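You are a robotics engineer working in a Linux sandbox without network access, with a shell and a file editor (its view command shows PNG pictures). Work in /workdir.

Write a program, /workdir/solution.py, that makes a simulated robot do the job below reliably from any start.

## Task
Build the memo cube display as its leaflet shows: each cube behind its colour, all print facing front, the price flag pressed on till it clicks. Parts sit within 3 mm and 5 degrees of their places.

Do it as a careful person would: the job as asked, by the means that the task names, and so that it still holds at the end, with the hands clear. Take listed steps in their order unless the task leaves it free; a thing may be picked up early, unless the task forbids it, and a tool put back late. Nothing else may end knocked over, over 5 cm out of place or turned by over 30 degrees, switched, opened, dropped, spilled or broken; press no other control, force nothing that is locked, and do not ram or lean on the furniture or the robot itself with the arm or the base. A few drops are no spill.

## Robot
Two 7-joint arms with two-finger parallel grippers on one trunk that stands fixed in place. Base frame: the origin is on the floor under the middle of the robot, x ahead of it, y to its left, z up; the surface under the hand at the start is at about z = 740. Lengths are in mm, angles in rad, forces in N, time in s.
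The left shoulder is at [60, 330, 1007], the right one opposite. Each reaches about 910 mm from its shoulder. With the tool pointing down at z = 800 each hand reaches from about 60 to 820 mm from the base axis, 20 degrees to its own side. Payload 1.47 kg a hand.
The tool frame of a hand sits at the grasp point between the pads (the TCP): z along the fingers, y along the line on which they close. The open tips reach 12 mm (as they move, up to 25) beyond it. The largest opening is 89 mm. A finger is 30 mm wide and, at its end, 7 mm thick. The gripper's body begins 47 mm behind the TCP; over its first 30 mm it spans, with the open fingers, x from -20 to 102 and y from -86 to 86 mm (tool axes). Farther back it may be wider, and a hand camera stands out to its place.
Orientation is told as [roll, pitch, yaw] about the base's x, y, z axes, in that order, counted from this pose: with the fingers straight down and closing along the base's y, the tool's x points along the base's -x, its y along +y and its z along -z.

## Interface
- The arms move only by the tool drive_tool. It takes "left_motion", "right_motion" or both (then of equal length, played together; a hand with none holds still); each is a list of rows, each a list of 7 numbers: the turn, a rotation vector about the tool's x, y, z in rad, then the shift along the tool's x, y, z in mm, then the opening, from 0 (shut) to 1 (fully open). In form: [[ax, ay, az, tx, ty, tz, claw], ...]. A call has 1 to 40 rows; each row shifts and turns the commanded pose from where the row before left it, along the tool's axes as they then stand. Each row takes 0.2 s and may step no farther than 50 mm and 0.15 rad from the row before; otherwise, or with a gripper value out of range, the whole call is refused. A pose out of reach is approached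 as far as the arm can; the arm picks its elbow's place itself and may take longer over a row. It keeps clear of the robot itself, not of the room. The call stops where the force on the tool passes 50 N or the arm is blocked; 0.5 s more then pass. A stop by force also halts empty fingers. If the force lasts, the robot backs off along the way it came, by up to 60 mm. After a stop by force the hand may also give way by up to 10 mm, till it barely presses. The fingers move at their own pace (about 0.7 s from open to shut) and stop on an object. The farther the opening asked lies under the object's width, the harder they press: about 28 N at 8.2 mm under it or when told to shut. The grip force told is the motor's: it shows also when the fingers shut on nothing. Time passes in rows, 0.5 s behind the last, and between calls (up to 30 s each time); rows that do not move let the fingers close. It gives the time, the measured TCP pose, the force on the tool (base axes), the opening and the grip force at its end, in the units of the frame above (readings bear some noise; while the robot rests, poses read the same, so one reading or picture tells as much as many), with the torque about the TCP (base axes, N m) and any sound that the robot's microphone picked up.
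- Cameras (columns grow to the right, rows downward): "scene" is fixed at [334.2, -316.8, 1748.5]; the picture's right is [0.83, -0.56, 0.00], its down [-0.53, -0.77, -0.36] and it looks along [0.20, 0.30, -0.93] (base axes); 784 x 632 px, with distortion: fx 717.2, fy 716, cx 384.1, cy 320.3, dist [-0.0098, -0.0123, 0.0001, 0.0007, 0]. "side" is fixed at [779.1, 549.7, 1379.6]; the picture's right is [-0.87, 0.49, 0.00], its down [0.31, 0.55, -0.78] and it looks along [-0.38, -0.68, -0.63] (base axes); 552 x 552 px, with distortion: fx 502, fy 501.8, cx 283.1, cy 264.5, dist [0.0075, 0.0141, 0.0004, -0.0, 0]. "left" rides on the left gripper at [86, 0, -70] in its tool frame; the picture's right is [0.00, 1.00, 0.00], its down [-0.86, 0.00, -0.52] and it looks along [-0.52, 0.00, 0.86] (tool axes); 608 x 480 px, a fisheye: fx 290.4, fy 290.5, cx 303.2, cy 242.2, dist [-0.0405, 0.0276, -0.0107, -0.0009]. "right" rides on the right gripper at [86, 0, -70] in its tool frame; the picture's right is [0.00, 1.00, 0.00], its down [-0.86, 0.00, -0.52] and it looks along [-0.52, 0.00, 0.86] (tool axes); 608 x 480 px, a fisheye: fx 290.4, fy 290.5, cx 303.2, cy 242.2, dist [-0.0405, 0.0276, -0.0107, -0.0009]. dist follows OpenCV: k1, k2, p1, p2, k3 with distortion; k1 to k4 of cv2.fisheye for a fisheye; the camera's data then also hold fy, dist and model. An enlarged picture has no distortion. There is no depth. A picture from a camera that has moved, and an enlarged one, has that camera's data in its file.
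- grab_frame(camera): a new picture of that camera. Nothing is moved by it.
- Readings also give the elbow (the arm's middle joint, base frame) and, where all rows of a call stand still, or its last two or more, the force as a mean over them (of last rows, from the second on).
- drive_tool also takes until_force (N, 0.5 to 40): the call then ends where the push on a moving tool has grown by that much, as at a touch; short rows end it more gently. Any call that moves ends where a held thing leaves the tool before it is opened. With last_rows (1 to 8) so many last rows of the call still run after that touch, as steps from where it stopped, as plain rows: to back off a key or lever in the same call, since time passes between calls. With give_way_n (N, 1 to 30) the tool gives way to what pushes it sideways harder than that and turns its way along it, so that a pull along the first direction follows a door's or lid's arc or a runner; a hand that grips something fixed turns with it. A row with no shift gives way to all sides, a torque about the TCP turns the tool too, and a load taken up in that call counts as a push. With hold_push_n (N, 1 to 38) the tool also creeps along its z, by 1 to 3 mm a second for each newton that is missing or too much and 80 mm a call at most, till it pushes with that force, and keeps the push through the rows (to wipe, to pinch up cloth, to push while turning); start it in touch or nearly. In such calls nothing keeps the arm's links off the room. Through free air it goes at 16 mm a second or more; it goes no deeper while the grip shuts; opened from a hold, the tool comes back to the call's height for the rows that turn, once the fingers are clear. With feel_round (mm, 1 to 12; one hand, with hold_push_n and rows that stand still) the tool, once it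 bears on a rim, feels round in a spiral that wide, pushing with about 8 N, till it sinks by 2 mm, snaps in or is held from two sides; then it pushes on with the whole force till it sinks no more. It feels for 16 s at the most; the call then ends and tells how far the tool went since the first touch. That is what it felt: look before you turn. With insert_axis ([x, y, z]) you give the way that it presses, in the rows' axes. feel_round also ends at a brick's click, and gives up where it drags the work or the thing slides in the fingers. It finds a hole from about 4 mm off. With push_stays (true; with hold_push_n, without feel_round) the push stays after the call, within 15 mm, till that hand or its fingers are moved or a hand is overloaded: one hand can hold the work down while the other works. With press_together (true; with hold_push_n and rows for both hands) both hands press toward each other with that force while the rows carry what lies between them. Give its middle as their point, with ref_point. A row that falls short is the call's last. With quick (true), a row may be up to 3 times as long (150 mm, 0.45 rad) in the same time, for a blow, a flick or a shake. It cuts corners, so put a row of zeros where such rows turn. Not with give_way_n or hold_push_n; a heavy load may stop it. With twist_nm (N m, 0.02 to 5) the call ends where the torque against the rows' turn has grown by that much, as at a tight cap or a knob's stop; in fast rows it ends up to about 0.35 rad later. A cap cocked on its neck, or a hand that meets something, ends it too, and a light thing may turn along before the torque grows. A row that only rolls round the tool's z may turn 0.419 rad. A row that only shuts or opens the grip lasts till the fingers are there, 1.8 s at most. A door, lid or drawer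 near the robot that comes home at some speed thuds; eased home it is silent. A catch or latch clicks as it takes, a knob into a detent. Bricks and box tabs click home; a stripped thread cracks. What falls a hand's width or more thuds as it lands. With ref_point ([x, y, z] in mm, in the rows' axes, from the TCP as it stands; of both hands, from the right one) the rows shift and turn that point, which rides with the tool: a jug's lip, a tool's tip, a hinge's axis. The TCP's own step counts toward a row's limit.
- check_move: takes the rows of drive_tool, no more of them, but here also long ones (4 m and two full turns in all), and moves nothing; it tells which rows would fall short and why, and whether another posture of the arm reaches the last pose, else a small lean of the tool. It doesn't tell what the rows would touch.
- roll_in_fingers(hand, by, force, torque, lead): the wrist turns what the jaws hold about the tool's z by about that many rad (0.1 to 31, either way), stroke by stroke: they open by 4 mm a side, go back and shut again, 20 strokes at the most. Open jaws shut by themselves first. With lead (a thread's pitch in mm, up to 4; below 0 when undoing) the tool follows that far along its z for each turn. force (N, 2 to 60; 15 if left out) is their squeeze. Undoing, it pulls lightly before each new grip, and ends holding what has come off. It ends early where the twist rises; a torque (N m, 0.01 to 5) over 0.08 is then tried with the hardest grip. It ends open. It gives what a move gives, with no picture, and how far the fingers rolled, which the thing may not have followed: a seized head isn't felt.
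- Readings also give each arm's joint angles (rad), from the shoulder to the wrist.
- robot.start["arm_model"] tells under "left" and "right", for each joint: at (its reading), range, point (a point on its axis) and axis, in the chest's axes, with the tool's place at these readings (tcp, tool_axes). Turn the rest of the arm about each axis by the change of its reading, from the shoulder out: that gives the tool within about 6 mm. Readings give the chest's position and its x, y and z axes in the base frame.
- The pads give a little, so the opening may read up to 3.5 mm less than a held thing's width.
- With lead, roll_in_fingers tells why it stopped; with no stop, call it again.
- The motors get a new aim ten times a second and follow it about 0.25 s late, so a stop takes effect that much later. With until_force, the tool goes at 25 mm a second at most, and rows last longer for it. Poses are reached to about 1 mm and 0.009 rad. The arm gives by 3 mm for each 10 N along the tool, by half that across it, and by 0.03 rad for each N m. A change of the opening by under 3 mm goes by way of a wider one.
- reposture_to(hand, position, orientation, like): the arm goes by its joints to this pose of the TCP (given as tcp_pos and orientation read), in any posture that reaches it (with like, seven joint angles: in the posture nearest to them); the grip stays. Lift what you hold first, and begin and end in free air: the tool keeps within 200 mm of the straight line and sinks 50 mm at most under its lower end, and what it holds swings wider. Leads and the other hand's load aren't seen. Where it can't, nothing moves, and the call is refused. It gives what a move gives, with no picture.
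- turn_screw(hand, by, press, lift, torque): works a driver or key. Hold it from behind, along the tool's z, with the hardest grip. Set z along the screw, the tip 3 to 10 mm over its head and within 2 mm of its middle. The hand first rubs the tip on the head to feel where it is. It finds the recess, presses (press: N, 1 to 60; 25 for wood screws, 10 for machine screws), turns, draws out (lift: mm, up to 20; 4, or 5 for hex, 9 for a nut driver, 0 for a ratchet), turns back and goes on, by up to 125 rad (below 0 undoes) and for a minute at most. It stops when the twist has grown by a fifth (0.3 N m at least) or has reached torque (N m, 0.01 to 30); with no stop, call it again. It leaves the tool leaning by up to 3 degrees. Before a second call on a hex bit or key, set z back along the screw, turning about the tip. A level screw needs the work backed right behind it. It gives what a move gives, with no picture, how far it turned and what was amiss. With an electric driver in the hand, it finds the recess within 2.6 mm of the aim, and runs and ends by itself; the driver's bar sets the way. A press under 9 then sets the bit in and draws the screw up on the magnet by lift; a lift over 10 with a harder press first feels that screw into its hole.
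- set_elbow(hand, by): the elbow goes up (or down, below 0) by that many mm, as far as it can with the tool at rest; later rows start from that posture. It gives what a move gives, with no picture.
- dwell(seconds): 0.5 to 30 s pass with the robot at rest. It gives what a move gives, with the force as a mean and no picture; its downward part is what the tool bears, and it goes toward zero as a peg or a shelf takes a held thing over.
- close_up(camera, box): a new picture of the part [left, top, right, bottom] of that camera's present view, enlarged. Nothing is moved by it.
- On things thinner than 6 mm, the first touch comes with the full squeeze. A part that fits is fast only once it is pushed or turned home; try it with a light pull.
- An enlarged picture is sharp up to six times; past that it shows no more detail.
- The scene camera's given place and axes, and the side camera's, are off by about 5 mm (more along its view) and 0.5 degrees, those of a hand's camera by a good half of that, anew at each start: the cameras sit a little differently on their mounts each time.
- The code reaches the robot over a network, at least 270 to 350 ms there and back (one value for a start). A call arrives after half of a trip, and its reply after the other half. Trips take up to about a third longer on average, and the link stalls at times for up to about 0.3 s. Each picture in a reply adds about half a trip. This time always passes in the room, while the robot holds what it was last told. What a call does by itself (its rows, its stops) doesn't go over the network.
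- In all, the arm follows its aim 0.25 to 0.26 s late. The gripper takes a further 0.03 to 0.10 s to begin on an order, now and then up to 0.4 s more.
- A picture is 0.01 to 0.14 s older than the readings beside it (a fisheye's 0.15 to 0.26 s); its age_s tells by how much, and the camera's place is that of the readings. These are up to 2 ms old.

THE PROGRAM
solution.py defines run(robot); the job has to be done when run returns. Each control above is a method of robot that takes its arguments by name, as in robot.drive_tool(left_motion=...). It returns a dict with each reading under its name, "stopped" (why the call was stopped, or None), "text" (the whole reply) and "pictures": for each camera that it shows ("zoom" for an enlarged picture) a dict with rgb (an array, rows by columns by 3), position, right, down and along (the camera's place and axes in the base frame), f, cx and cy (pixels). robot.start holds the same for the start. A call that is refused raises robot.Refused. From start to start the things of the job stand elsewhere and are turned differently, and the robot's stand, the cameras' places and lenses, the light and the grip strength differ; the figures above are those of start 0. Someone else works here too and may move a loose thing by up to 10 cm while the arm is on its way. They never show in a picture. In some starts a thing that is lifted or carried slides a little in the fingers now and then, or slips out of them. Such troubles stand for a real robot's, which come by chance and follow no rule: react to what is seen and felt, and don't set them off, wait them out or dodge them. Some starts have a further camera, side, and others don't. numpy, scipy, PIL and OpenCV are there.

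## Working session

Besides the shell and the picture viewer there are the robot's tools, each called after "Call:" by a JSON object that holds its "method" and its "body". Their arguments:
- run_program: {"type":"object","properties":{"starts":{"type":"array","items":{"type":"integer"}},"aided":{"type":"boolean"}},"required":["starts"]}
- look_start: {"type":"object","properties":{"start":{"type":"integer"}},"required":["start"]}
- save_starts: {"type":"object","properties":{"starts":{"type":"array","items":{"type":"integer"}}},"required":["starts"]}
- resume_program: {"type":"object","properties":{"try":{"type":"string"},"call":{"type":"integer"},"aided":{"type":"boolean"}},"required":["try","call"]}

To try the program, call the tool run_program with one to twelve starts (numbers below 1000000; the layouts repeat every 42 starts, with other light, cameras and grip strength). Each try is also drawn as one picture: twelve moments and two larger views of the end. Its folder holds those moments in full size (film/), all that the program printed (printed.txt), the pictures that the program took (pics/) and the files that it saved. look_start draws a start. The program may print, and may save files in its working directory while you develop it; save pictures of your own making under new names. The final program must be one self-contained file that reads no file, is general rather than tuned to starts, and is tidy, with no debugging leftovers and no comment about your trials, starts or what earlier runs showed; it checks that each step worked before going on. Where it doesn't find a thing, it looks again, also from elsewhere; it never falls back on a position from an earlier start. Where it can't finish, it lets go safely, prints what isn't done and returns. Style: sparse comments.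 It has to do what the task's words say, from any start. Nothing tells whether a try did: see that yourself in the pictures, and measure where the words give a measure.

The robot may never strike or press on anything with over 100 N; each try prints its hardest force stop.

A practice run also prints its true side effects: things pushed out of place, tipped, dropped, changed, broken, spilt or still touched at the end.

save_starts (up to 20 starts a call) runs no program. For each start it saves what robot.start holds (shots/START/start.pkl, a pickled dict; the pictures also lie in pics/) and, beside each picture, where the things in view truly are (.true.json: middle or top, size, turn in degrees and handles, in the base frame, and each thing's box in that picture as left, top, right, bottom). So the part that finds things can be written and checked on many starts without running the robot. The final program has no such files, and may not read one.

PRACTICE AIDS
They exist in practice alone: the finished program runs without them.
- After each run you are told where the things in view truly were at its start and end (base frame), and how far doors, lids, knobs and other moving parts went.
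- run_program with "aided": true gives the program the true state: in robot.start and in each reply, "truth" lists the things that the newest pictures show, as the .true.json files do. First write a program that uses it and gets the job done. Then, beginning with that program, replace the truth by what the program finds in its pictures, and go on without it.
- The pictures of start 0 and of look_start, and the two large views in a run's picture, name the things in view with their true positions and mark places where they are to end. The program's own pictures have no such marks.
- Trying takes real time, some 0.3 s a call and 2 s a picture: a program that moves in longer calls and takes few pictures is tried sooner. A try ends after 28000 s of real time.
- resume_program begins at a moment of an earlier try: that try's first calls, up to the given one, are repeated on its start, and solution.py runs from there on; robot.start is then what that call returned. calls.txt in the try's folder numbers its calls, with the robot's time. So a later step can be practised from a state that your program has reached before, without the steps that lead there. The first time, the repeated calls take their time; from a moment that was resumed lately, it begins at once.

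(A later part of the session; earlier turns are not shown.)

Call:
{"method": "run_program", "body": {"starts": [239,240,241,242,243,244,245,246,247,248,249,250]}}

```text
start 239: the program ran to its end; ended at 770 s after 432 calls; force stops 0; side effects: none; picture: runs/041_start239/film.png
truly, at the start (base frame, mm): display base middle [608.0, 5.0, 757.0], turned -89.0 degrees; divider middle [746.0, -39.0, 762.0], turned -103.0 degrees; divider middle [737.0, -78.0, 762.0], turned -103.0 degrees; divider middle [728.0, -117.0, 762.0], turned -103.0 degrees; front fence middle [616.0, -285.0, 758.0], turned -168.0 degrees; header board middle [626.0, -330.0, 808.0], turned -168.0 degrees; memo cube middle [734.0, 231.0, 765.0], turned -99.0 degrees; memo cube middle [720.0, 151.0, 765.0], turned -100.0 degrees; memo cube middle [630.0, 295.0, 765.0], turned -16.0 degrees; memo cube middle [478.0, 131.0, 765.0], turned -68.0 degrees; price flag middle [497.0, -144.0, 772.0], turned -69.0 degrees; board holder middle [621.0, -309.0, 749.0], turned -168.0 degrees; marker cap middle [555.0, 370.0, 756.0], turned -90.0 degrees
truly, at the end (base frame, mm): display base middle [608.0, 5.0, 757.0], turned -89.0 degrees; divider middle [597.0, 5.0, 764.0], turned -89.0 degrees; divider middle [598.0, -51.0, 764.0], turned -89.0 degrees; divider middle [596.0, 60.0, 764.0], turned -89.0 degrees; front fence middle [570.0, 5.0, 763.0], turned -89.0 degrees; header board middle [650.0, 6.0, 813.0], turned -89.0 degrees; memo cube middle [596.0, 89.0, 776.0], turned -89.0 degrees; memo cube middle [598.0, 33.0, 776.0], turned -89.0 degrees; memo cube middle [599.0, -24.0, 776.0], turned -89.0 degrees; memo cube middle [601.0, -79.0, 776.0], turned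 -89.0 degrees; price flag middle [652.0, -59.0, 898.0], turned -88.0 degrees; marker cap middle [555.0, 490.0, 756.0], turned -90.0 degrees; marker cap middle [555.0, 430.0, 756.0], turned -90.0 degrees; marker cap middle [555.0, 370.0, 756.0], turned -90.0 degrees
the left hand met something

start 240: the program ran to its end; ended at 846 s after 462 calls; force stops 0; side effects: none; picture: runs/041_start240/film.png
truly, at the start (base frame, mm): display base middle [528.0, -72.0, 757.0], turned -168.0 degrees; divider middle [711.0, -36.0, 762.0], turned -82.0 degrees; divider middle [716.0, -76.0, 762.0], turned -82.0 degrees; divider middle [722.0, -116.0, 762.0], turned -82.0 degrees; front fence middle [564.0, -301.0, 758.0], turned 158.0 degrees; header board middle [547.0, -343.0, 808.0], turned 158.0 degrees; memo cube middle [726.0, 215.0, 765.0], turned 72.0 degrees; memo cube middle [675.0, 58.0, 765.0], turned -95.0 degrees; memo cube middle [448.0, 152.0, 765.0], turned -54.0 degrees; memo cube middle [608.0, 139.0, 765.0], turned -91.0 degrees; price flag middle [641.0, -226.0, 772.0], turned -2.0 degrees; board holder middle [555.0, -323.0, 749.0], turned 158.0 degrees; marker cap middle [555.0, 320.0, 756.0], turned -90.0 degrees; nib holder middle [625.0, 320.0, 766.0], turned -90.0 degrees; marker cap middle [555.0, 380.0, 756.0], turned -90.0 degrees; divider holder middle [716.0, -76.0, 748.0], turned -82.0 degrees
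truly, at the end (base frame, mm): display base middle [528.0, -72.0, 757.0], turned -168.0 degrees; divider middle [580.0, -49.0, 764.0], turned -168.0 degrees; divider middle [526.0, -61.0, 764.0], turned -168.0 degrees; divider middle [471.0, -72.0, 764.0], turned -168.0 degrees; front fence middle [520.0, -35.0, 763.0], turned -168.0 degrees; header board middle [537.0, -114.0, 813.0], turned -168.0 degrees; memo cube middle [608.0, -45.0, 776.0], turned -168.0 degrees; memo cube middle [554.0, -57.0, 776.0], turned -168.0 degrees; memo cube middle [500.0, -68.0, 776.0], turned -168.0 degrees; memo cube middle [445.0, -80.0, 776.0], turned -168.0 degrees; price flag middle [473.0, -128.0, 898.0], turned -168.0 degrees; marker cap middle [555.0, 440.0, 756.0], turned -90.0 degrees; marker cap middle [555.0, 380.0, 756.0], turned -90.0 degrees; marker block middle [590.0, 600.0, 757.0], turned -90.0 degrees
the yellow cube has moved

start 241: the program ran to its end; ended at 823 s after 426 calls; force stops 0; side effects: none; picture: runs/041_start241/film.png
truly, at the start (base frame, mm): display base middle [439.0, -34.0, 757.0], turned 11.0 degrees; divider middle [648.0, 23.0, 762.0], turned -72.0 degrees; divider middle [660.0, -15.0, 762.0], turned -72.0 degrees; divider middle [673.0, -53.0, 762.0], turned -72.0 degrees; front fence middle [783.0, -252.0, 758.0], turned 171.0 degrees; header board middle [776.0, -297.0, 808.0], turned 171.0 degrees; memo cube middle [712.0, 239.0, 765.0], turned -65.0 degrees; memo cube middle [695.0, 110.0, 765.0], turned -71.0 degrees; memo cube middle [472.0, 130.0, 765.0], turned -106.0 degrees; memo cube middle [564.0, 117.0, 765.0], turned 8.0 degrees; price flag middle [615.0, -256.0, 772.0], turned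 140.0 degrees; marker cap middle [555.0, 320.0, 756.0], turned -90.0 degrees; nib holder middle [625.0, 320.0, 766.0], turned -90.0 degrees; marker cap middle [555.0, 380.0, 756.0], turned -90.0 degrees; nib holder middle [625.0, 380.0, 766.0], turned -90.0 degrees; divider holder middle [660.0, -15.0, 748.0], turned -72.0 degrees
truly, at the end (base frame, mm): display base middle [439.0, -34.0, 757.0], turned 11.0 degrees; divider middle [496.0, -35.0, 764.0], turned 11.0 degrees; divider middle [386.0, -56.0, 764.0], turned 11.0 degrees; divider middle [441.0, -46.0, 764.0], turned 11.0 degrees; front fence middle [446.0, -72.0, 763.0], turned 11.0 degrees; header board middle [431.0, 7.0, 813.0], turned 11.0 degrees; memo cube middle [360.0, -60.0, 776.0], turned 11.0 degrees; memo cube middle [414.0, -49.0, 776.0], turned 11.0 degrees; memo cube middle [468.0, -40.0, 776.0], turned 11.0 degrees; memo cube middle [522.0, -29.0, 776.0], turned 11.0 degrees; price flag middle [495.0, 20.0, 898.0], turned 11.0 degrees; marker cap middle [555.0, 440.0, 756.0], turned -90.0 degrees; marker cap middle [555.0, 380.0, 756.0], turned -90.0 degrees; marker block middle [590.0, 600.0, 757.0], turned -90.0 degrees
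the base is not where it was

start 242: the program ran to its end; ended at 845 s after 484 calls; force stops 0; side effects: none; picture: runs/041_start242/film.png
truly, at the start (base frame, mm): display base middle [410.0, -41.0, 757.0], turned -165.0 degrees; divider middle [640.0, 68.0, 762.0], turned -116.0 degrees; divider middle [623.0, 31.0, 762.0], turned -116.0 degrees; divider middle [606.0, -5.0, 762.0], turned -116.0 degrees; front fence middle [576.0, -323.0, 758.0], turned -180.0 degrees; header board middle [576.0, -369.0, 808.0], turned -180.0 degrees; memo cube middle [611.0, 260.0, 765.0], turned -98.0 degrees; memo cube middle [696.0, 167.0, 765.0], turned -19.0 degrees; memo cube middle [381.0, 117.0, 765.0], turned -49.0 degrees; memo cube middle [542.0, 170.0, 765.0], turned -30.0 degrees; price flag middle [575.0, -181.0, 772.0], turned -69.0 degrees; marker cap middle [505.0, 320.0, 756.0], turned -90.0 degrees; nib holder middle [575.0, 320.0, 766.0], turned -90.0 degrees; divider holder middle [622.0, 32.0, 748.0], turned -116.0 degrees; marker cap middle [505.0, 380.0, 756.0], turned -90.0 degrees; ink cartridge middle [665.0, 335.0, 803.0], turned -90.0 degrees
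truly, at the end (base frame, mm): display base middle [410.0, -41.0, 757.0], turned -165.0 degrees; divider middle [353.0, -44.0, 764.0], turned -164.0 degrees; divider middle [407.0, -29.0, 764.0], turned -165.0 degrees; divider middle [460.0, -15.0, 764.0], turned -165.0 degrees; front fence middle [399.0, -4.0, 763.0], turned -165.0 degrees; header board middle [421.0, -81.0, 813.0], turned -165.0 degrees; memo cube middle [488.0, -9.0, 776.0], turned -165.0 degrees; memo cube middle [435.0, -24.0, 776.0], turned -165.0 degrees; memo cube middle [381.0, -39.0, 776.0], turned -165.0 degrees; memo cube middle [326.0, -53.0, 776.0], turned -164.0 degrees; price flag middle [359.0, -98.0, 898.0], turned -165.0 degrees; marker cap middle [505.0, 440.0, 756.0], turned -90.0 degrees; marker cap middle [505.0, 380.0, 756.0], turned -90.0 degrees; marker block middle [540.0, 600.0, 757.0], turned -90.0 degrees; nib holder middle [575.0, 440.0, 766.0], turned -90.0 degrees; marker cap middle [505.0, 320.0, 756.0], turned -90.0 degrees
the fence rests on a wall
the fence rests on a wall
the flag did not go in

start 243: the program ran to its end; ended at 1347 s after 633 calls; force stops 0; side effects: none; picture: runs/041_start243/film.png
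truly, at the start (base frame, mm): display base middle [439.0, -104.0, 757.0], turned 11.0 degrees; divider middle [670.0, -18.0, 762.0], turned -75.0 degrees; divider middle [680.0, -56.0, 762.0], turned -75.0 degrees; divider middle [690.0, -95.0, 762.0], turned -75.0 degrees; front fence middle [705.0, -296.0, 758.0], turned -155.0 degrees; header board middle [724.0, -338.0, 808.0], turned -155.0 degrees; memo cube middle [662.0, 252.0, 765.0], turned -78.0 degrees; memo cube middle [542.0, 57.0, 765.0], turned -96.0 degrees; memo cube middle [618.0, 154.0, 765.0], turned -99.0 degrees; memo cube middle [426.0, 43.0, 765.0], turned -89.0 degrees; price flag middle [633.0, -168.0, 772.0], turned -57.0 degrees; board holder middle [715.0, -318.0, 749.0], turned -155.0 degrees; marker cap middle [505.0, 320.0, 756.0], turned -90.0 degrees; nib holder middle [575.0, 320.0, 766.0], turned -90.0 degrees; marker cap middle [505.0, 380.0, 756.0], turned -90.0 degrees; ink cartridge middle [665.0, 335.0, 803.0], turned -90.0 degrees
truly, at the end (base frame, mm): display base middle [439.0, -104.0, 757.0], turned 11.0 degrees; divider middle [387.0, -125.0, 764.0], turned 10.0 degrees; divider middle [496.0, -105.0, 764.0], turned 11.0 degrees; divider middle [441.0, -115.0, 764.0], turned 11.0 degrees; front fence middle [447.0, -141.0, 763.0], turned 11.0 degrees; header board middle [432.0, -62.0, 813.0], turned 11.0 degrees; memo cube middle [359.0, -129.0, 776.0], turned 10.0 degrees; memo cube middle [414.0, -119.0, 776.0], turned 11.0 degrees; memo cube middle [468.0, -110.0, 776.0], turned 10.0 degrees; memo cube middle [524.0, -98.0, 776.0], turned 11.0 degrees; price flag middle [496.0, -50.0, 898.0], turned 11.0 degrees; marker cap middle [505.0, 440.0, 756.0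], turned -90.0 degrees; marker cap middle [505.0, 380.0, 756.0], turned -90.0 degrees; marker block middle [540.0, 600.0, 757.0], turned -90.0 degrees; nib holder middle [575.0, 440.0, 766.0], turned -90.0 degrees; marker cap middle [505.0, 320.0, 756.0], turned -90.0 degrees
the header slipped out of the fingers
the header slipped out of the fingers

start 244: the program ran to its end; ended at 1184 s after 600 calls; force stops 0; side effects: none; picture: runs/041_start244/film.png
truly, at the start (base frame, mm): display base middle [510.0, -24.0, 757.0], turned 174.0 degrees; divider middle [724.0, -75.0, 762.0], turned -110.0 degrees; divider middle [710.0, -113.0, 762.0], turned -110.0 degrees; divider middle [697.0, -151.0, 762.0], turned -110.0 degrees; front fence middle [550.0, -339.0, 758.0], turned -172.0 degrees; header board middle [557.0, -384.0, 808.0], turned -172.0 degrees; memo cube middle [753.0, 235.0, 765.0], turned -89.0 degrees; memo cube middle [737.0, 59.0, 765.0], turned -5.0 degrees; memo cube middle [599.0, 256.0, 765.0], turned -48.0 degrees; memo cube middle [455.0, 112.0, 765.0], turned -67.0 degrees; price flag middle [606.0, -160.0, 772.0], turned 92.0 degrees; marker cap middle [555.0, 320.0, 756.0], turned -90.0 degrees; marker cap middle [555.0, 380.0, 756.0], turned -90.0 degrees; board holder middle [554.0, -362.0, 749.0], turned -172.0 degrees; nib holder middle [625.0, 320.0, 766.0], turned -90.0 degrees; nib holder middle [625.0, 380.0, 766.0], turned -90.0 degrees
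truly, at the end (base frame, mm): display base middle [509.0, -24.0, 757.0], turned 175.0 degrees; divider middle [510.0, -12.0, 764.0], turned 175.0 degrees; divider middle [566.0, -17.0, 764.0], turned 175.0 degrees; divider middle [454.0, -7.0, 764.0], turned 174.0 degrees; front fence middle [513.0, 14.0, 763.0], turned 175.0 degrees; header board middle [505.0, -66.0, 813.0], turned 175.0 degrees; memo cube middle [593.0, -22.0, 776.0], turned 175.0 degrees; memo cube middle [537.0, -17.0, 776.0], turned 175.0 degrees; memo cube middle [482.0, -11.0, 776.0], turned 174.0 degrees; memo cube middle [427.0, -6.0, 776.0], turned 174.0 degrees; price flag middle [440.0, -60.0, 898.0], turned 174.0 degrees; marker cap middle [555.0, 440.0, 756.0], turned -90.0 degrees; marker cap middle [555.0, 380.0, 756.0], turned -90.0 degrees; marker block middle [590.0, 600.0, 757.0], turned -90.0 degrees; board holder middle [554.0, -361.0, 749.0], turned -172.0 degrees
the yellow cube slipped out of the fingers
the blue cube has moved
the blue cube did not go in
the header slipped out of the fingers

start 245: the program ran to its end; ended at 55 s after 29 calls; force stops 0; side effects: none; picture: runs/041_start245/film.png
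truly, at the start (base frame, mm): display base middle [487.0, -20.0, 757.0], turned -5.0 degrees; divider middle [637.0, -124.0, 762.0], turned -94.0 degrees; divider middle [635.0, -164.0, 762.0], turned -94.0 degrees; divider middle [632.0, -204.0, 762.0], turned -94.0 degrees; front fence middle [558.0, -312.0, 758.0], turned 159.0 degrees; header board middle [542.0, -354.0, 808.0], turned 159.0 degrees; memo cube middle [644.0, 234.0, 765.0], turned -71.0 degrees; memo cube middle [667.0, 128.0, 765.0], turned -37.0 degrees; memo cube middle [425.0, 130.0, 765.0], turned -75.0 degrees; memo cube middle [529.0, 121.0, 765.0], turned -59.0 degrees; price flag middle [418.0, -169.0, 772.0], turned -95.0 degrees; divider holder middle [634.0, -164.0, 748.0], turned -94.0 degrees; board holder middle [549.0, -334.0, 749.0], turned 159.0 degrees; display leaflet middle [852.0, -104.0, 873.0], turned -92.0 degrees; marker cap middle [505.0, 320.0, 756.0], turned -90.0 degrees; nib holder middle [575.0, 320.0, 766.0], turned -90.0 degrees
truly, at the end (base frame, mm): display base middle [487.0, -20.0, 757.0], turned -5.0 degrees; divider middle [637.0, -124.0, 762.0], turned -94.0 degrees; divider middle [635.0, -164.0, 762.0], turned -94.0 degrees; divider middle [632.0, -204.0, 762.0], turned -94.0 degrees; front fence middle [558.0, -312.0, 758.0], turned 159.0 degrees; header board middle [542.0, -354.0, 808.0], turned 159.0 degrees; memo cube middle [644.0, 234.0, 765.0], turned -71.0 degrees; memo cube middle [667.0, 128.0, 765.0], turned -37.0 degrees; memo cube middle [425.0, 130.0, 765.0], turned -75.0 degrees; memo cube middle [529.0, 121.0, 765.0], turned -59.0 degrees; price flag middle [418.0, -169.0, 772.0], turned -95.0 degrees; marker cap middle [505.0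, 440.0, 756.0], turned -90.0 degrees; marker cap middle [505.0, 380.0, 756.0], turned -90.0 degrees; marker block middle [540.0, 600.0, 757.0], turned -90.0 degrees; nib holder middle [575.0, 440.0, 766.0], turned -90.0 degrees; marker cap middle [505.0, 320.0, 756.0], turned -90.0 degrees
the base was not found
the base was not found
the base was not found
the base was not found
Not finished: the base is not to be found. Not fitted: yellow cube, blue cube, green cube, pink cube, header, flag, fence, divider, divider, divider.

start 246: the program ran to its end; ended at 783 s after 429 calls; force stops 0; side effects: none; picture: runs/041_start246/film.png
truly, at the start (base frame, mm): display base middle [453.0, 44.0, 757.0], turned -51.0 degrees; divider middle [733.0, 87.0, 762.0], turned -114.0 degrees; divider middle [716.0, 50.0, 762.0], turned -114.0 degrees; divider middle [700.0, 14.0, 762.0], turned -114.0 degrees; front fence middle [595.0, -230.0, 758.0], turned -164.0 degrees; header board middle [607.0, -274.0, 808.0], turned -164.0 degrees; memo cube middle [736.0, 300.0, 765.0], turned -126.0 degrees; memo cube middle [640.0, 174.0, 765.0], turned -141.0 degrees; memo cube middle [464.0, 237.0, 765.0], turned -51.0 degrees; memo cube middle [633.0, 267.0, 765.0], turned -84.0 degrees; price flag middle [642.0, -83.0, 772.0], turned -133.0 degrees; marker cap middle [555.0, 420.0, 756.0], turned -90.0 degrees; nib holder middle [625.0, 420.0, 766.0], turned -90.0 degrees; marker cap middle [555.0, 480.0, 756.0], turned -90.0 degrees; nib holder middle [625.0, 480.0, 766.0], turned -90.0 degrees
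truly, at the end (base frame, mm): display base middle [453.0, 44.0, 757.0], turned -51.0 degrees; divider middle [444.0, 37.0, 764.0], turned -51.0 degrees; divider middle [409.0, 80.0, 764.0], turned -51.0 degrees; divider middle [479.0, -6.0, 764.0], turned -51.0 degrees; front fence middle [423.0, 21.0, 763.0], turned -51.0 degrees; header board middle [486.0, 71.0, 813.0], turned -51.0 degrees; memo cube middle [391.0, 103.0, 776.0], turned -51.0 degrees; memo cube middle [428.0, 60.0, 776.0], turned -51.0 degrees; memo cube middle [464.0, 16.0, 776.0], turned -51.0 degrees; memo cube middle [499.0, -27.0, 776.0], turned -51.0 degrees; price flag middle [527.0, 21.0, 898.0], turned -51.0 degrees; marker cap middle [555.0, 540.0, 756.0], turned -90.0 degrees; marker cap middle [555.0, 480.0, 756.0], turned -90.0 degrees; marker cap middle [555.0, 420.0, 756.0], turned -90.0 degrees
the left hand met something

start 247: the program ran to its end; ended at 851 s after 466 calls; force stops 0; side effects: none; picture: runs/041_start247/film.png
truly, at the start (base frame, mm): display base middle [488.0, -96.0, 757.0], turned -74.0 degrees; divider middle [647.0, -3.0, 762.0], turned -66.0 degrees; divider middle [664.0, -39.0, 762.0], turned -66.0 degrees; divider middle [680.0, -75.0, 762.0], turned -66.0 degrees; front fence middle [712.0, -282.0, 758.0], turned 175.0 degrees; header board middle [708.0, -327.0, 808.0], turned 175.0 degrees; memo cube middle [728.0, 88.0, 765.0], turned -99.0 degrees; memo cube middle [648.0, 77.0, 765.0], turned -109.0 degrees; memo cube middle [486.0, 191.0, 765.0], turned -92.0 degrees; memo cube middle [457.0, 94.0, 765.0], turned 38.0 degrees; price flag middle [685.0, -156.0, 772.0], turned -104.0 degrees; marker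 cap middle [555.0, 270.0, 756.0], turned -90.0 degrees; nib holder middle [625.0, 270.0, 766.0], turned -90.0 degrees; marker cap middle [555.0, 330.0, 756.0], turned -90.0 degrees; divider holder middle [663.0, -39.0, 748.0], turned -66.0 degrees; nib holder middle [625.0, 330.0, 766.0], turned -90.0 degrees
truly, at the end (base frame, mm): display base middle [488.0, -96.0, 757.0], turned -74.0 degrees; divider middle [461.0, -45.0, 764.0], turned -74.0 degrees; divider middle [477.0, -99.0, 764.0], turned -74.0 degrees; divider middle [493.0, -152.0, 764.0], turned -73.0 degrees; front fence middle [452.0, -107.0, 763.0], turned -74.0 degrees; header board middle [530.0, -84.0, 813.0], turned -74.0 degrees; memo cube middle [456.0, -18.0, 776.0], turned -74.0 degrees; memo cube middle [471.0, -72.0, 776.0], turned -74.0 degrees; memo cube middle [487.0, -125.0, 776.0], turned -74.0 degrees; memo cube middle [503.0, -179.0, 776.0], turned -74.0 degrees; price flag middle [549.0, -146.0, 898.0], turned -74.0 degrees; marker cap middle [555.0, 390.0, 756.0], turned -90.0 degrees; marker block middle [590.0, 550.0, 757.0], turned -90.0 degrees

start 248: the program ran to its end; ended at 821 s after 428 calls; force stops 0; side effects: none; picture: runs/041_start248/film.png
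truly, at the start (base frame, mm): display base middle [552.0, -165.0, 757.0], turned 86.0 degrees; divider middle [669.0, -157.0, 762.0], turned -84.0 degrees; divider middle [673.0, -197.0, 762.0], turned -84.0 degrees; divider middle [678.0, -237.0, 762.0], turned -84.0 degrees; front fence middle [549.0, -422.0, 758.0], turned -151.0 degrees; header board middle [571.0, -461.0, 808.0], turned -151.0 degrees; memo cube middle [784.0, 74.0, 765.0], turned -116.0 degrees; memo cube middle [666.0, -1.0, 765.0], turned -61.0 degrees; memo cube middle [462.0, 52.0, 765.0], turned -148.0 degrees; memo cube middle [540.0, 28.0, 765.0], turned -91.0 degrees; price flag middle [436.0, -226.0, 772.0], turned 136.0 degrees; board holder middle [560.0, -443.0, 749.0], turned -151.0 degrees; marker cap middle [555.0, 220.0, 756.0], turned -90.0 degrees; nib holder middle [625.0, 220.0, 766.0], turned -90.0 degrees; marker cap middle [555.0, 280.0, 756.0], turned -90.0 degrees
truly, at the end (base frame, mm): display base middle [552.0, -165.0, 757.0], turned 86.0 degrees; divider middle [564.0, -166.0, 764.0], turned 86.0 degrees; divider middle [560.0, -221.0, 764.0], turned 86.0 degrees; divider middle [568.0, -110.0, 764.0], turned 86.0 degrees; front fence middle [590.0, -167.0, 763.0], turned 86.0 degrees; header board middle [511.0, -161.0, 813.0], turned 86.0 degrees; memo cube middle [557.0, -249.0, 776.0], turned 86.0 degrees; memo cube middle [561.0, -193.0, 776.0], turned 86.0 degrees; memo cube middle [565.0, -138.0, 776.0], turned 86.0 degrees; memo cube middle [569.0, -82.0, 776.0], turned 86.0 degrees; price flag middle [517.0, -97.0, 898.0], turned 87.0 degrees; board holder middle [560.0, -442.0, 749.0], turned -151.0 degrees; marker block middle [590.0, 500.0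, 757.0], turned -90.0 degrees
truly, parts that move: brown mailer right front ear turns from 90 (shut) to 0 (open) degrees: -0 at the start, -0 to -0 on the way, -0 at the end

start 249: the program ran to its end; ended at 821 s after 440 calls; force stops 0; side effects: none; picture: runs/041_start249/film.png
truly, at the start (base frame, mm): display base middle [435.0, -45.0, 757.0], turned -75.0 degrees; divider middle [688.0, 36.0, 762.0], turned -84.0 degrees; divider middle [692.0, -4.0, 762.0], turned -84.0 degrees; divider middle [696.0, -44.0, 762.0], turned -84.0 degrees; front fence middle [581.0, -291.0, 758.0], turned -175.0 degrees; header board middle [585.0, -337.0, 808.0], turned -175.0 degrees; memo cube middle [684.0, 306.0, 765.0], turned 109.0 degrees; memo cube middle [599.0, 94.0, 765.0], turned -16.0 degrees; memo cube middle [427.0, 241.0, 765.0], turned 152.0 degrees; memo cube middle [565.0, 230.0, 765.0], turned -104.0 degrees; price flag middle [618.0, -62.0, 772.0], turned 69.0 degrees; board holder middle [583.0, -315.0, 749.0], turned -175.0 degrees; marker cap middle [555.0, 370.0, 756.0], turned -90.0 degrees; divider holder middle [692.0, -4.0, 748.0], turned -84.0 degrees; nib holder middle [625.0, 370.0, 766.0], turned -90.0 degrees; marker cap middle [555.0, 430.0, 756.0], turned -90.0 degrees
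truly, at the end (base frame, mm): display base middle [435.0, -45.0, 757.0], turned -75.0 degrees; divider middle [409.0, 6.0, 764.0], turned -75.0 degrees; divider middle [423.0, -48.0, 764.0], turned -75.0 degrees; divider middle [438.0, -102.0, 764.0], turned -75.0 degrees; front fence middle [398.0, -55.0, 763.0], turned -75.0 degrees; header board middle [476.0, -34.0, 813.0], turned -75.0 degrees; memo cube middle [405.0, 33.0, 776.0], turned -75.0 degrees; memo cube middle [418.0, -21.0, 776.0], turned -75.0 degrees; memo cube middle [433.0, -74.0, 776.0], turned -75.0 degrees; memo cube middle [448.0, -128.0, 776.0], turned -75.0 degrees; price flag middle [492.0, -97.0, 898.0], turned -76.0 degrees; marker cap middle [555.0, 490.0, 756.0], turned -90.0 degrees; marker cap middle [555.0, 430.0, 756.0], turned -90.0 degrees; marker cap middle [555.0, 370.0, 756.0], turned -90.0 degrees
the pink cube has moved

start 250: the program ran to its end; ended at 843 s after 439 calls; force stops 0; side effects: none; picture: runs/041_start250/film.png
truly, at the start (base frame, mm): display base middle [526.0, -13.0, 757.0], turned -6.0 degrees; divider middle [730.0, -15.0, 762.0], turned -98.0 degrees; divider middle [725.0, -54.0, 762.0], turned -98.0 degrees; divider middle [719.0, -94.0, 762.0], turned -98.0 degrees; front fence middle [774.0, -285.0, 758.0], turned 148.0 degrees; header board middle [750.0, -324.0, 808.0], turned 148.0 degrees; memo cube middle [661.0, 221.0, 765.0], turned -111.0 degrees; memo cube middle [728.0, 68.0, 765.0], turned -93.0 degrees; memo cube middle [519.0, 210.0, 765.0], turned 88.0 degrees; memo cube middle [456.0, 110.0, 765.0], turned -61.0 degrees; price flag middle [628.0, -148.0, 772.0], turned -83.0 degrees; marker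 cap middle [555.0, 320.0, 756.0], turned -90.0 degrees; nib holder middle [625.0, 320.0, 766.0], turned -90.0 degrees; marker cap middle [555.0, 380.0, 756.0], turned -90.0 degrees; divider holder middle [724.0, -54.0, 748.0], turned -98.0 degrees; board holder middle [762.0, -306.0, 749.0], turned 148.0 degrees
truly, at the end (base frame, mm): display base middle [526.0, -13.0, 757.0], turned -6.0 degrees; divider middle [470.0, -19.0, 764.0], turned -6.0 degrees; divider middle [525.0, -24.0, 764.0], turned -6.0 degrees; divider middle [581.0, -30.0, 764.0], turned -6.0 degrees; front fence middle [523.0, -51.0, 763.0], turned -6.0 degrees; header board middle [530.0, 29.0, 813.0], turned -6.0 degrees; memo cube middle [442.0, -16.0, 776.0], turned -6.0 degrees; memo cube middle [497.0, -20.0, 776.0], turned -5.0 degrees; memo cube middle [553.0, -26.0, 776.0], turned -6.0 degrees; memo cube middle [608.0, -31.0, 776.0], turned -6.0 degrees; price flag middle [595.0, 23.0, 898.0], turned -5.0 degrees; marker cap middle [555.0, 440.0, 756.0], turned -90.0 degrees; marker cap middle [555.0, 380.0, 756.0], turned -90.0 degrees; marker block middle [590.0, 600.0, 757.0], turned -90.0 degrees
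the blue cube slipped out of the fingers
```

```bash
cd /workdir; cat runs/041_start245/calls.txt | awk '{printf "%s:%s ",$1,$4}'; echo; ls runs/041_start245/pics | grep png | tr '\n' ' '; python3 - <<'E'
import glob
from PIL import Image, ImageDraw
fs=sorted(glob.glob('/workdir/runs/041_start245/pics/*.png'),key=lambda f:int(f.split('/')[-1].split('_')[0]))
fs=[f for f in fs if not f.split('/')[-1].startswith('000')][:4]
o=Image.new('RGB',(1300,640))
im=Image.open(fs[0]).convert('RGB'); print(im.size); im.thumbnail((800,640)); o.paste(im,(0,0))
for i,f in enumerate(fs[1:]):
    im=Image.open(f).convert('RGB'); im.thumbnail((480,210)); o.paste(im,(810,i*213))
o.save('/workdir/out/a.png')
E
```

```text
1:drive_tool 2:set_elbow 3:drive_tool 4:grab_frame 5:close_up 6:close_up 7:close_up 8:drive_tool 9:drive_tool 10:grab_frame 11:close_up 12:close_up 13:close_up 14:drive_tool 15:drive_tool 16:grab_frame 17:close_up 18:close_up 19:close_up 20:drive_tool 21:drive_tool 22:grab_frame 23:close_up 24:close_up 25:close_up 26:drive_tool 27:drive_tool 28:drive_tool 29:drive_tool 
000_left.png 000_right.png 000_scene.png 000_side.png 005_scene.png 006_zoom.png 008_zoom.png 009_zoom.png 012_scene.png 013_zoom.png 015_zoom.png 016_zoom.png 019_scene.png 020_zoom.png 022_zoom.png 023_zoom.png 026_scene.png 027_zoom.png 029_zoom.png 030_zoom.png (784, 632)
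```

View /workdir/out/a.png

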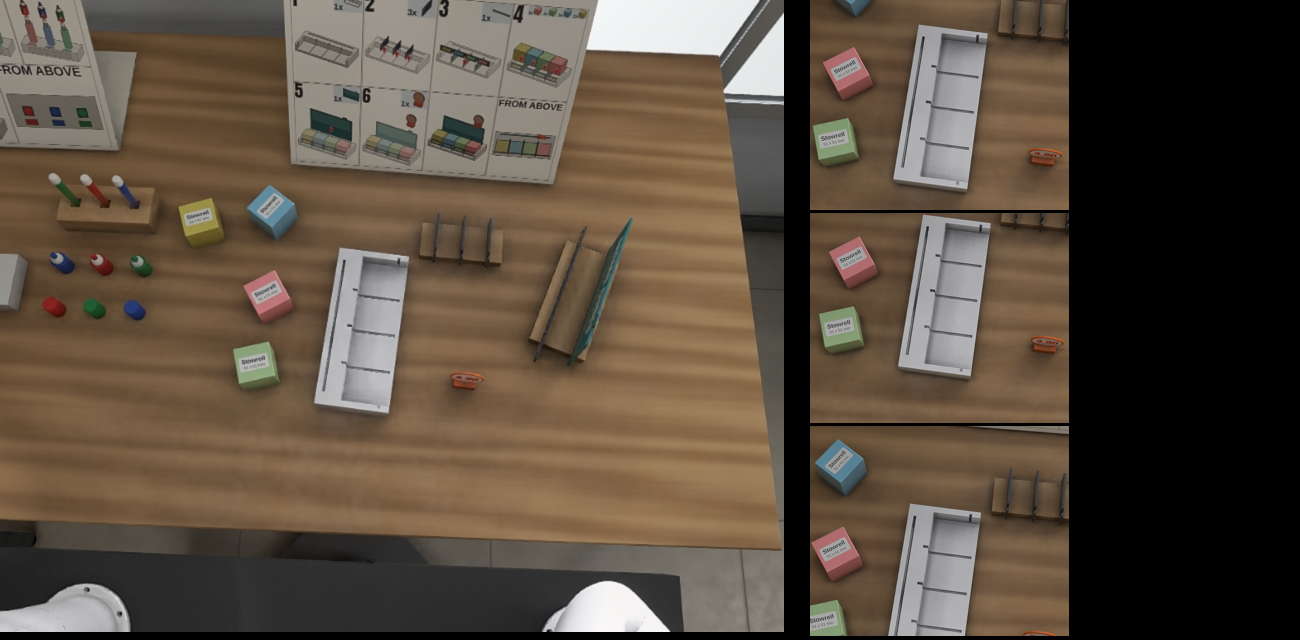

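```bash
cd /workdir && sed -n '1,12p;75,175p' src/20_view.py
```

```text
# ---------------------------------------------------------------- pictures

# Against the table's wood: log red/green, log blue/green, and the range of the log brightness.
TINTS = {'wood': [(0, 0, -0.5, 0.4), (0.07, -0.08, -0.8, 0.2), (-0.06, 0.08, 0, 0.4)],
         'white': [(-0.22, 0.3, 0.2, 1.2)],
         'grey': [(-0.22, 0.3, -0.3, 0)],
         'dark': [(-0.2, 0.27, -3, -0.5), (-0.1, 0.13, -3, -0.8)],
         'yellow': [(-0.16, -0.33, -0.4, 0.6), (-0.17, -0.12, 0.25, 0.8)],
         'blue': [(-0.55, 0.41, -0.2, 0.7)],
         'green': [(-0.39, 0.03, -0.3, 0.7)],
            for _ in range(5):
                ideal = size / np.polyval(terms, np.minimum(ideal, 1.4) ** 2)
        angle = ideal if self.model == 'fisheye' else np.arctan(ideal)
        return np.concatenate([flat / size * np.sin(angle), np.cos(angle)], -1) @ self.pose[:3, :3].T

    def on_level(self, pixels, z):
        rays = self.rays(pixels)
        return self.eye + rays * ((z - self.eye[2]) / np.minimum(rays[..., 2], -1e-3))[..., None]

    def inside(self, pixels, margin=3):
        ok = ((pixels >= margin) & (pixels < np.array([self.width, self.height]) - 1 - margin)).all(-1)
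        if self.model == 'fisheye':
            ok &= norm((pixels - self.centre) / self.focal) < 1.0
        return ok

    def scale(self, point):
        """Pixels to the millimetre at that point."""
        across = self.pose[:3, 0]
        return norm(self.project(point + across) - self.project(point))

    def smooth(self, sigma):
        sigma = round(2 * sigma) / 2
        if sigma not in self._smooth:
            self._smooth[sigma] = cv2.GaussianBlur(self.rgb.astype(np.float32), (0, 0), sigma)
        return self._smooth[sigma]

    def unlike(self, tints):
        """For each list of tints, how far each pixel is from the nearest in it (squared)."""
        d = np.log(self.smooth(1) + 4) - self.camera.wood
        red, blue, light = d[..., 0] - d[..., 1], d[..., 2] - d[..., 1], d.mean(-1)
        return [np.min([(red - r) ** 2 + (blue - b) ** 2 + 0.3 * (light - light.clip(low, high)) ** 2
                        for r, b, low, high in kinds], axis=0) for kinds in tints]

    def tints(self):
        return np.argmin(self.unlike(TINTS.values()), axis=0)

    def mask(self, colours):
        found = np.isin(self.tints, [i for i, name in enumerate(TINTS) if name in colours])
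        if 'slate' in colours:
            found |= np.less(*self.unlike([SLATE, TINTS['grey']])) & (self.mask(['grey']) > 0)
        return found.astype(np.float32)

    def shows(self, colours, points):
        """How far each point lies on one of these colours, 0 to 1."""
        return sample(self.mask(colours), self.project(points))

    def sees(self, points, others=(), margin=-0.05):
        """Which points lie in the picture and are hidden neither by a hand nor by the other things."""
        ok, sight = self.inside(self.project(points)), unit(points - self.eye)
        for shape, T, grow in self.blockers + [(s, T, margin) for s, T in others]:
            toward = apply(T, shape.middle) - self.eye
            near = ok & (norm(np.cross(sight, toward)) < shape.radius + 2 * grow)
            if near.any():
                ok[near] = ~shape.hides(apply(inv(T), points[near]), apply(inv(T), self.eye), grow)
        return ok


def sample(image, pixels):
    flat = np.asarray(pixels, np.float32).reshape(-1, 2)
    rows = len(flat) // 1024 + 1
    grid = np.zeros((rows * 1024, 2), np.float32)
    grid[:len(flat)] = flat
    out = cv2.remap(image, grid.reshape(rows, 1024, 2), None, cv2.INTER_LINEAR, borderMode=cv2.BORDER_REPLICATE)
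    return out.reshape(rows * 1024, *image.shape[2:])[:len(flat)].reshape(*np.shape(pixels)[:-1], *image.shape[2:])


class Outline:
    """The edges of a posed shape that one view shows."""

    def __init__(self, view, shape, T, others=()):
        self.view = view
        sight = unit(apply(inv(T), view.eye) - shape.points)
        a, b = (shape.normal_a * sight).sum(1), (shape.normal_b * sight).sum(1)
        rim = a * b <= 0
        ok = (rim | shape.sharp) & (np.maximum(a, b) > 0.02) & (np.abs((shape.tangents * sight).sum(1)) < 0.97)
        ok[ok] = view.sees(apply(T, shape.points[ok]), [(shape, T), *others])
        self.points, self.rim, self.count = shape.points[ok], rim[ok], int(ok.sum())
        world = apply(T, self.points)
        self.pixels = view.project(world)
        self.along = unit(view.project(world + 0.1 * shape.tangents[ok] @ T[:3, :3].T) - self.pixels)
        self.across = self.along[:, ::-1] * [1, -1]
        outward = view.project(world + 0.1 * (shape.normal_a + shape.normal_b)[ok] @ T[:3, :3].T) - self.pixels
        self.across *= np.where((outward * self.across).sum(1) < 0, -1, 1)[:, None]
        self.scale = view.scale(apply(T, shape.middle))

    def strength(self, offsets, sigma):
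        """How strong an edge the picture has at these offsets across each sample."""
        at = self.pixels[:, None] + offsets[:, None] * self.across[:, None]
        image, step = self.view.smooth(sigma), 0.8 * sigma * self.across[:, None]
        slope = sum(sample(image, at + step + t * self.along[:, None]) - sample(image, at - step + t * self.along[:, None])
                    for t in (-2, 0, 2))
        level = sample(self.view.smooth(5), self.pixels).mean(-1) + 20
        return np.sqrt((slope ** 2).mean(-1)) / (3 * level[:, None])

    def border(self, offsets):
        """How plainly the shape's own colour ends at these offsets across each sample of its silhouette."""
        def tint(offsets):
            d = np.log(sample(self.view.smooth(1), self.pixels[:, None] + offsets[:, None] * self.across[:, None]) + 4)
            return np.stack([d[..., 0] - d[..., 1], d[..., 2] - d[..., 1], 0.3 * d.mean(-1)], -1)
```

```bash
cd /workdir && cmp solution.py out/final_041.py; grep -n "def spot_base" -A45 src/60_bench.py; cat runs/041_start245/printed.txt | head -30; ls runs/041_start245/pics
```

```text
105:    def spot_base(self):
106-        """Looks for the base, with all that is in it, from above."""
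107-        near = self.base[:3, 3] if self.placed else None
108-        for _, T in locate(self.overview(), self.whole, shift(z=TABLE), near=near, radius=150.0)[:3]:
109-            view = [self.rig.zoom('scene', apply(T, BASE.corners), 30)]
110-            tries = [search(self.whole, T @ turn(z=yaw), view, (20, 20, 0, 0, 0, 8)) for yaw in (0, PI)]
111-            T, support = best_fit(fit(self.whole, U, view, STANDING, reach=3) for U in tries)
112-            dbg('spot base', round(support, 2), err(self.rig, BASE, T))
113-            if support > 0.45:
114-                self.base = T
115-                return
116-        raise Trouble('the base was not found')
117-
118-    def base_in(self, view, held, yaw_slack, needed):
119-        """The base's pose in this view, if that share of its edges is found."""
120-        slack, best = (5, 5, 0.5, 0.3, 0.3, yaw_slack), (self.base, 0.0)
121-        for span, doubt in (((4, 4, 0, 0, 0, 2), 0), ((24, 24, 0, 0, 0, 10), 0.06)):
122-            T, support = fit(self.whole, search(self.whole, self.base, [view], span, held), [view], slack, held)
123-            best = best_fit([best, (T, support - doubt)])
124-            if best[1] > 0.72:
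125-                break
126-        T, _ = fit(BASE, best[0], [view], (0.3, 0.3, 0.1, 0.05, 0.05, 0.3), self.display()[1:] + held, reach=1.0)
127-        dbg('base', view.camera.name, round(best[1], 2), round(_, 2), delta(self.base, T))
128-        dump(view, 'base', BASE, T)
129-        if best[1] < needed:
130-            raise Trouble('the base is not where it was')
131-        return T
132-
133-    def missing(self, shape):
134-        return (3 if shape is DIVIDER else 1) - sum(other is shape for other, _ in self.placed + self.loose)
135-
136-    def taken(self, shape, T):
137-        """Whether a known thing already fills that place."""
138-        points = apply(T, shape.skin)
139-        return any(np.mean(other.depths(apply(inv(U), points)).min(1) < 5) > 0.3 for other, U in self.known())
140-
141-    def survey(self, view, shapes, near=None, radius=140.0):
142-        """Notes the parts that this view shows and that a closer picture bears out."""
143-        for shape in filter(self.missing, shapes):
144-            if shape is DIVIDER and any(map(self.missing, BOARDS)):
145-                continue
146-            found = locate(view, shape, rest_of(shape), self.known(), near, radius)
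147-            if near is None:
148-                wrong = [spot for other, spot in self.mistaken if other is shape]
149-                found = [(score, T) for score, T in found if all(norm(T[:2, 3] - spot) > 40 for spot in wrong)]
150-            for score, T in found[:self.missing(shape) + 3]:
the base was not found
the base was not found
the base was not found
the base was not found
Not finished: the base is not to be found. Not fitted: yellow cube, blue cube, green cube, pink cube, header, flag, fence, divider, divider, divider.
000_left.json
000_left.png
000_right.json
000_right.png
000_scene.json
000_scene.png
000_side.json
000_side.png
005_scene.json
005_scene.png
006_zoom.json
006_zoom.png
008_zoom.json
008_zoom.png
009_zoom.json
009_zoom.png
012_scene.json
012_scene.png
013_zoom.json
013_zoom.png
015_zoom.json
015_zoom.png
016_zoom.json
016_zoom.png
019_scene.json
019_scene.png
020_zoom.json
020_zoom.png
022_zoom.json
022_zoom.png
023_zoom.json
023_zoom.png
026_scene.json
026_scene.png
027_zoom.json
027_zoom.png
029_zoom.json
029_zoom.png
030_zoom.json
030_zoom.png
```

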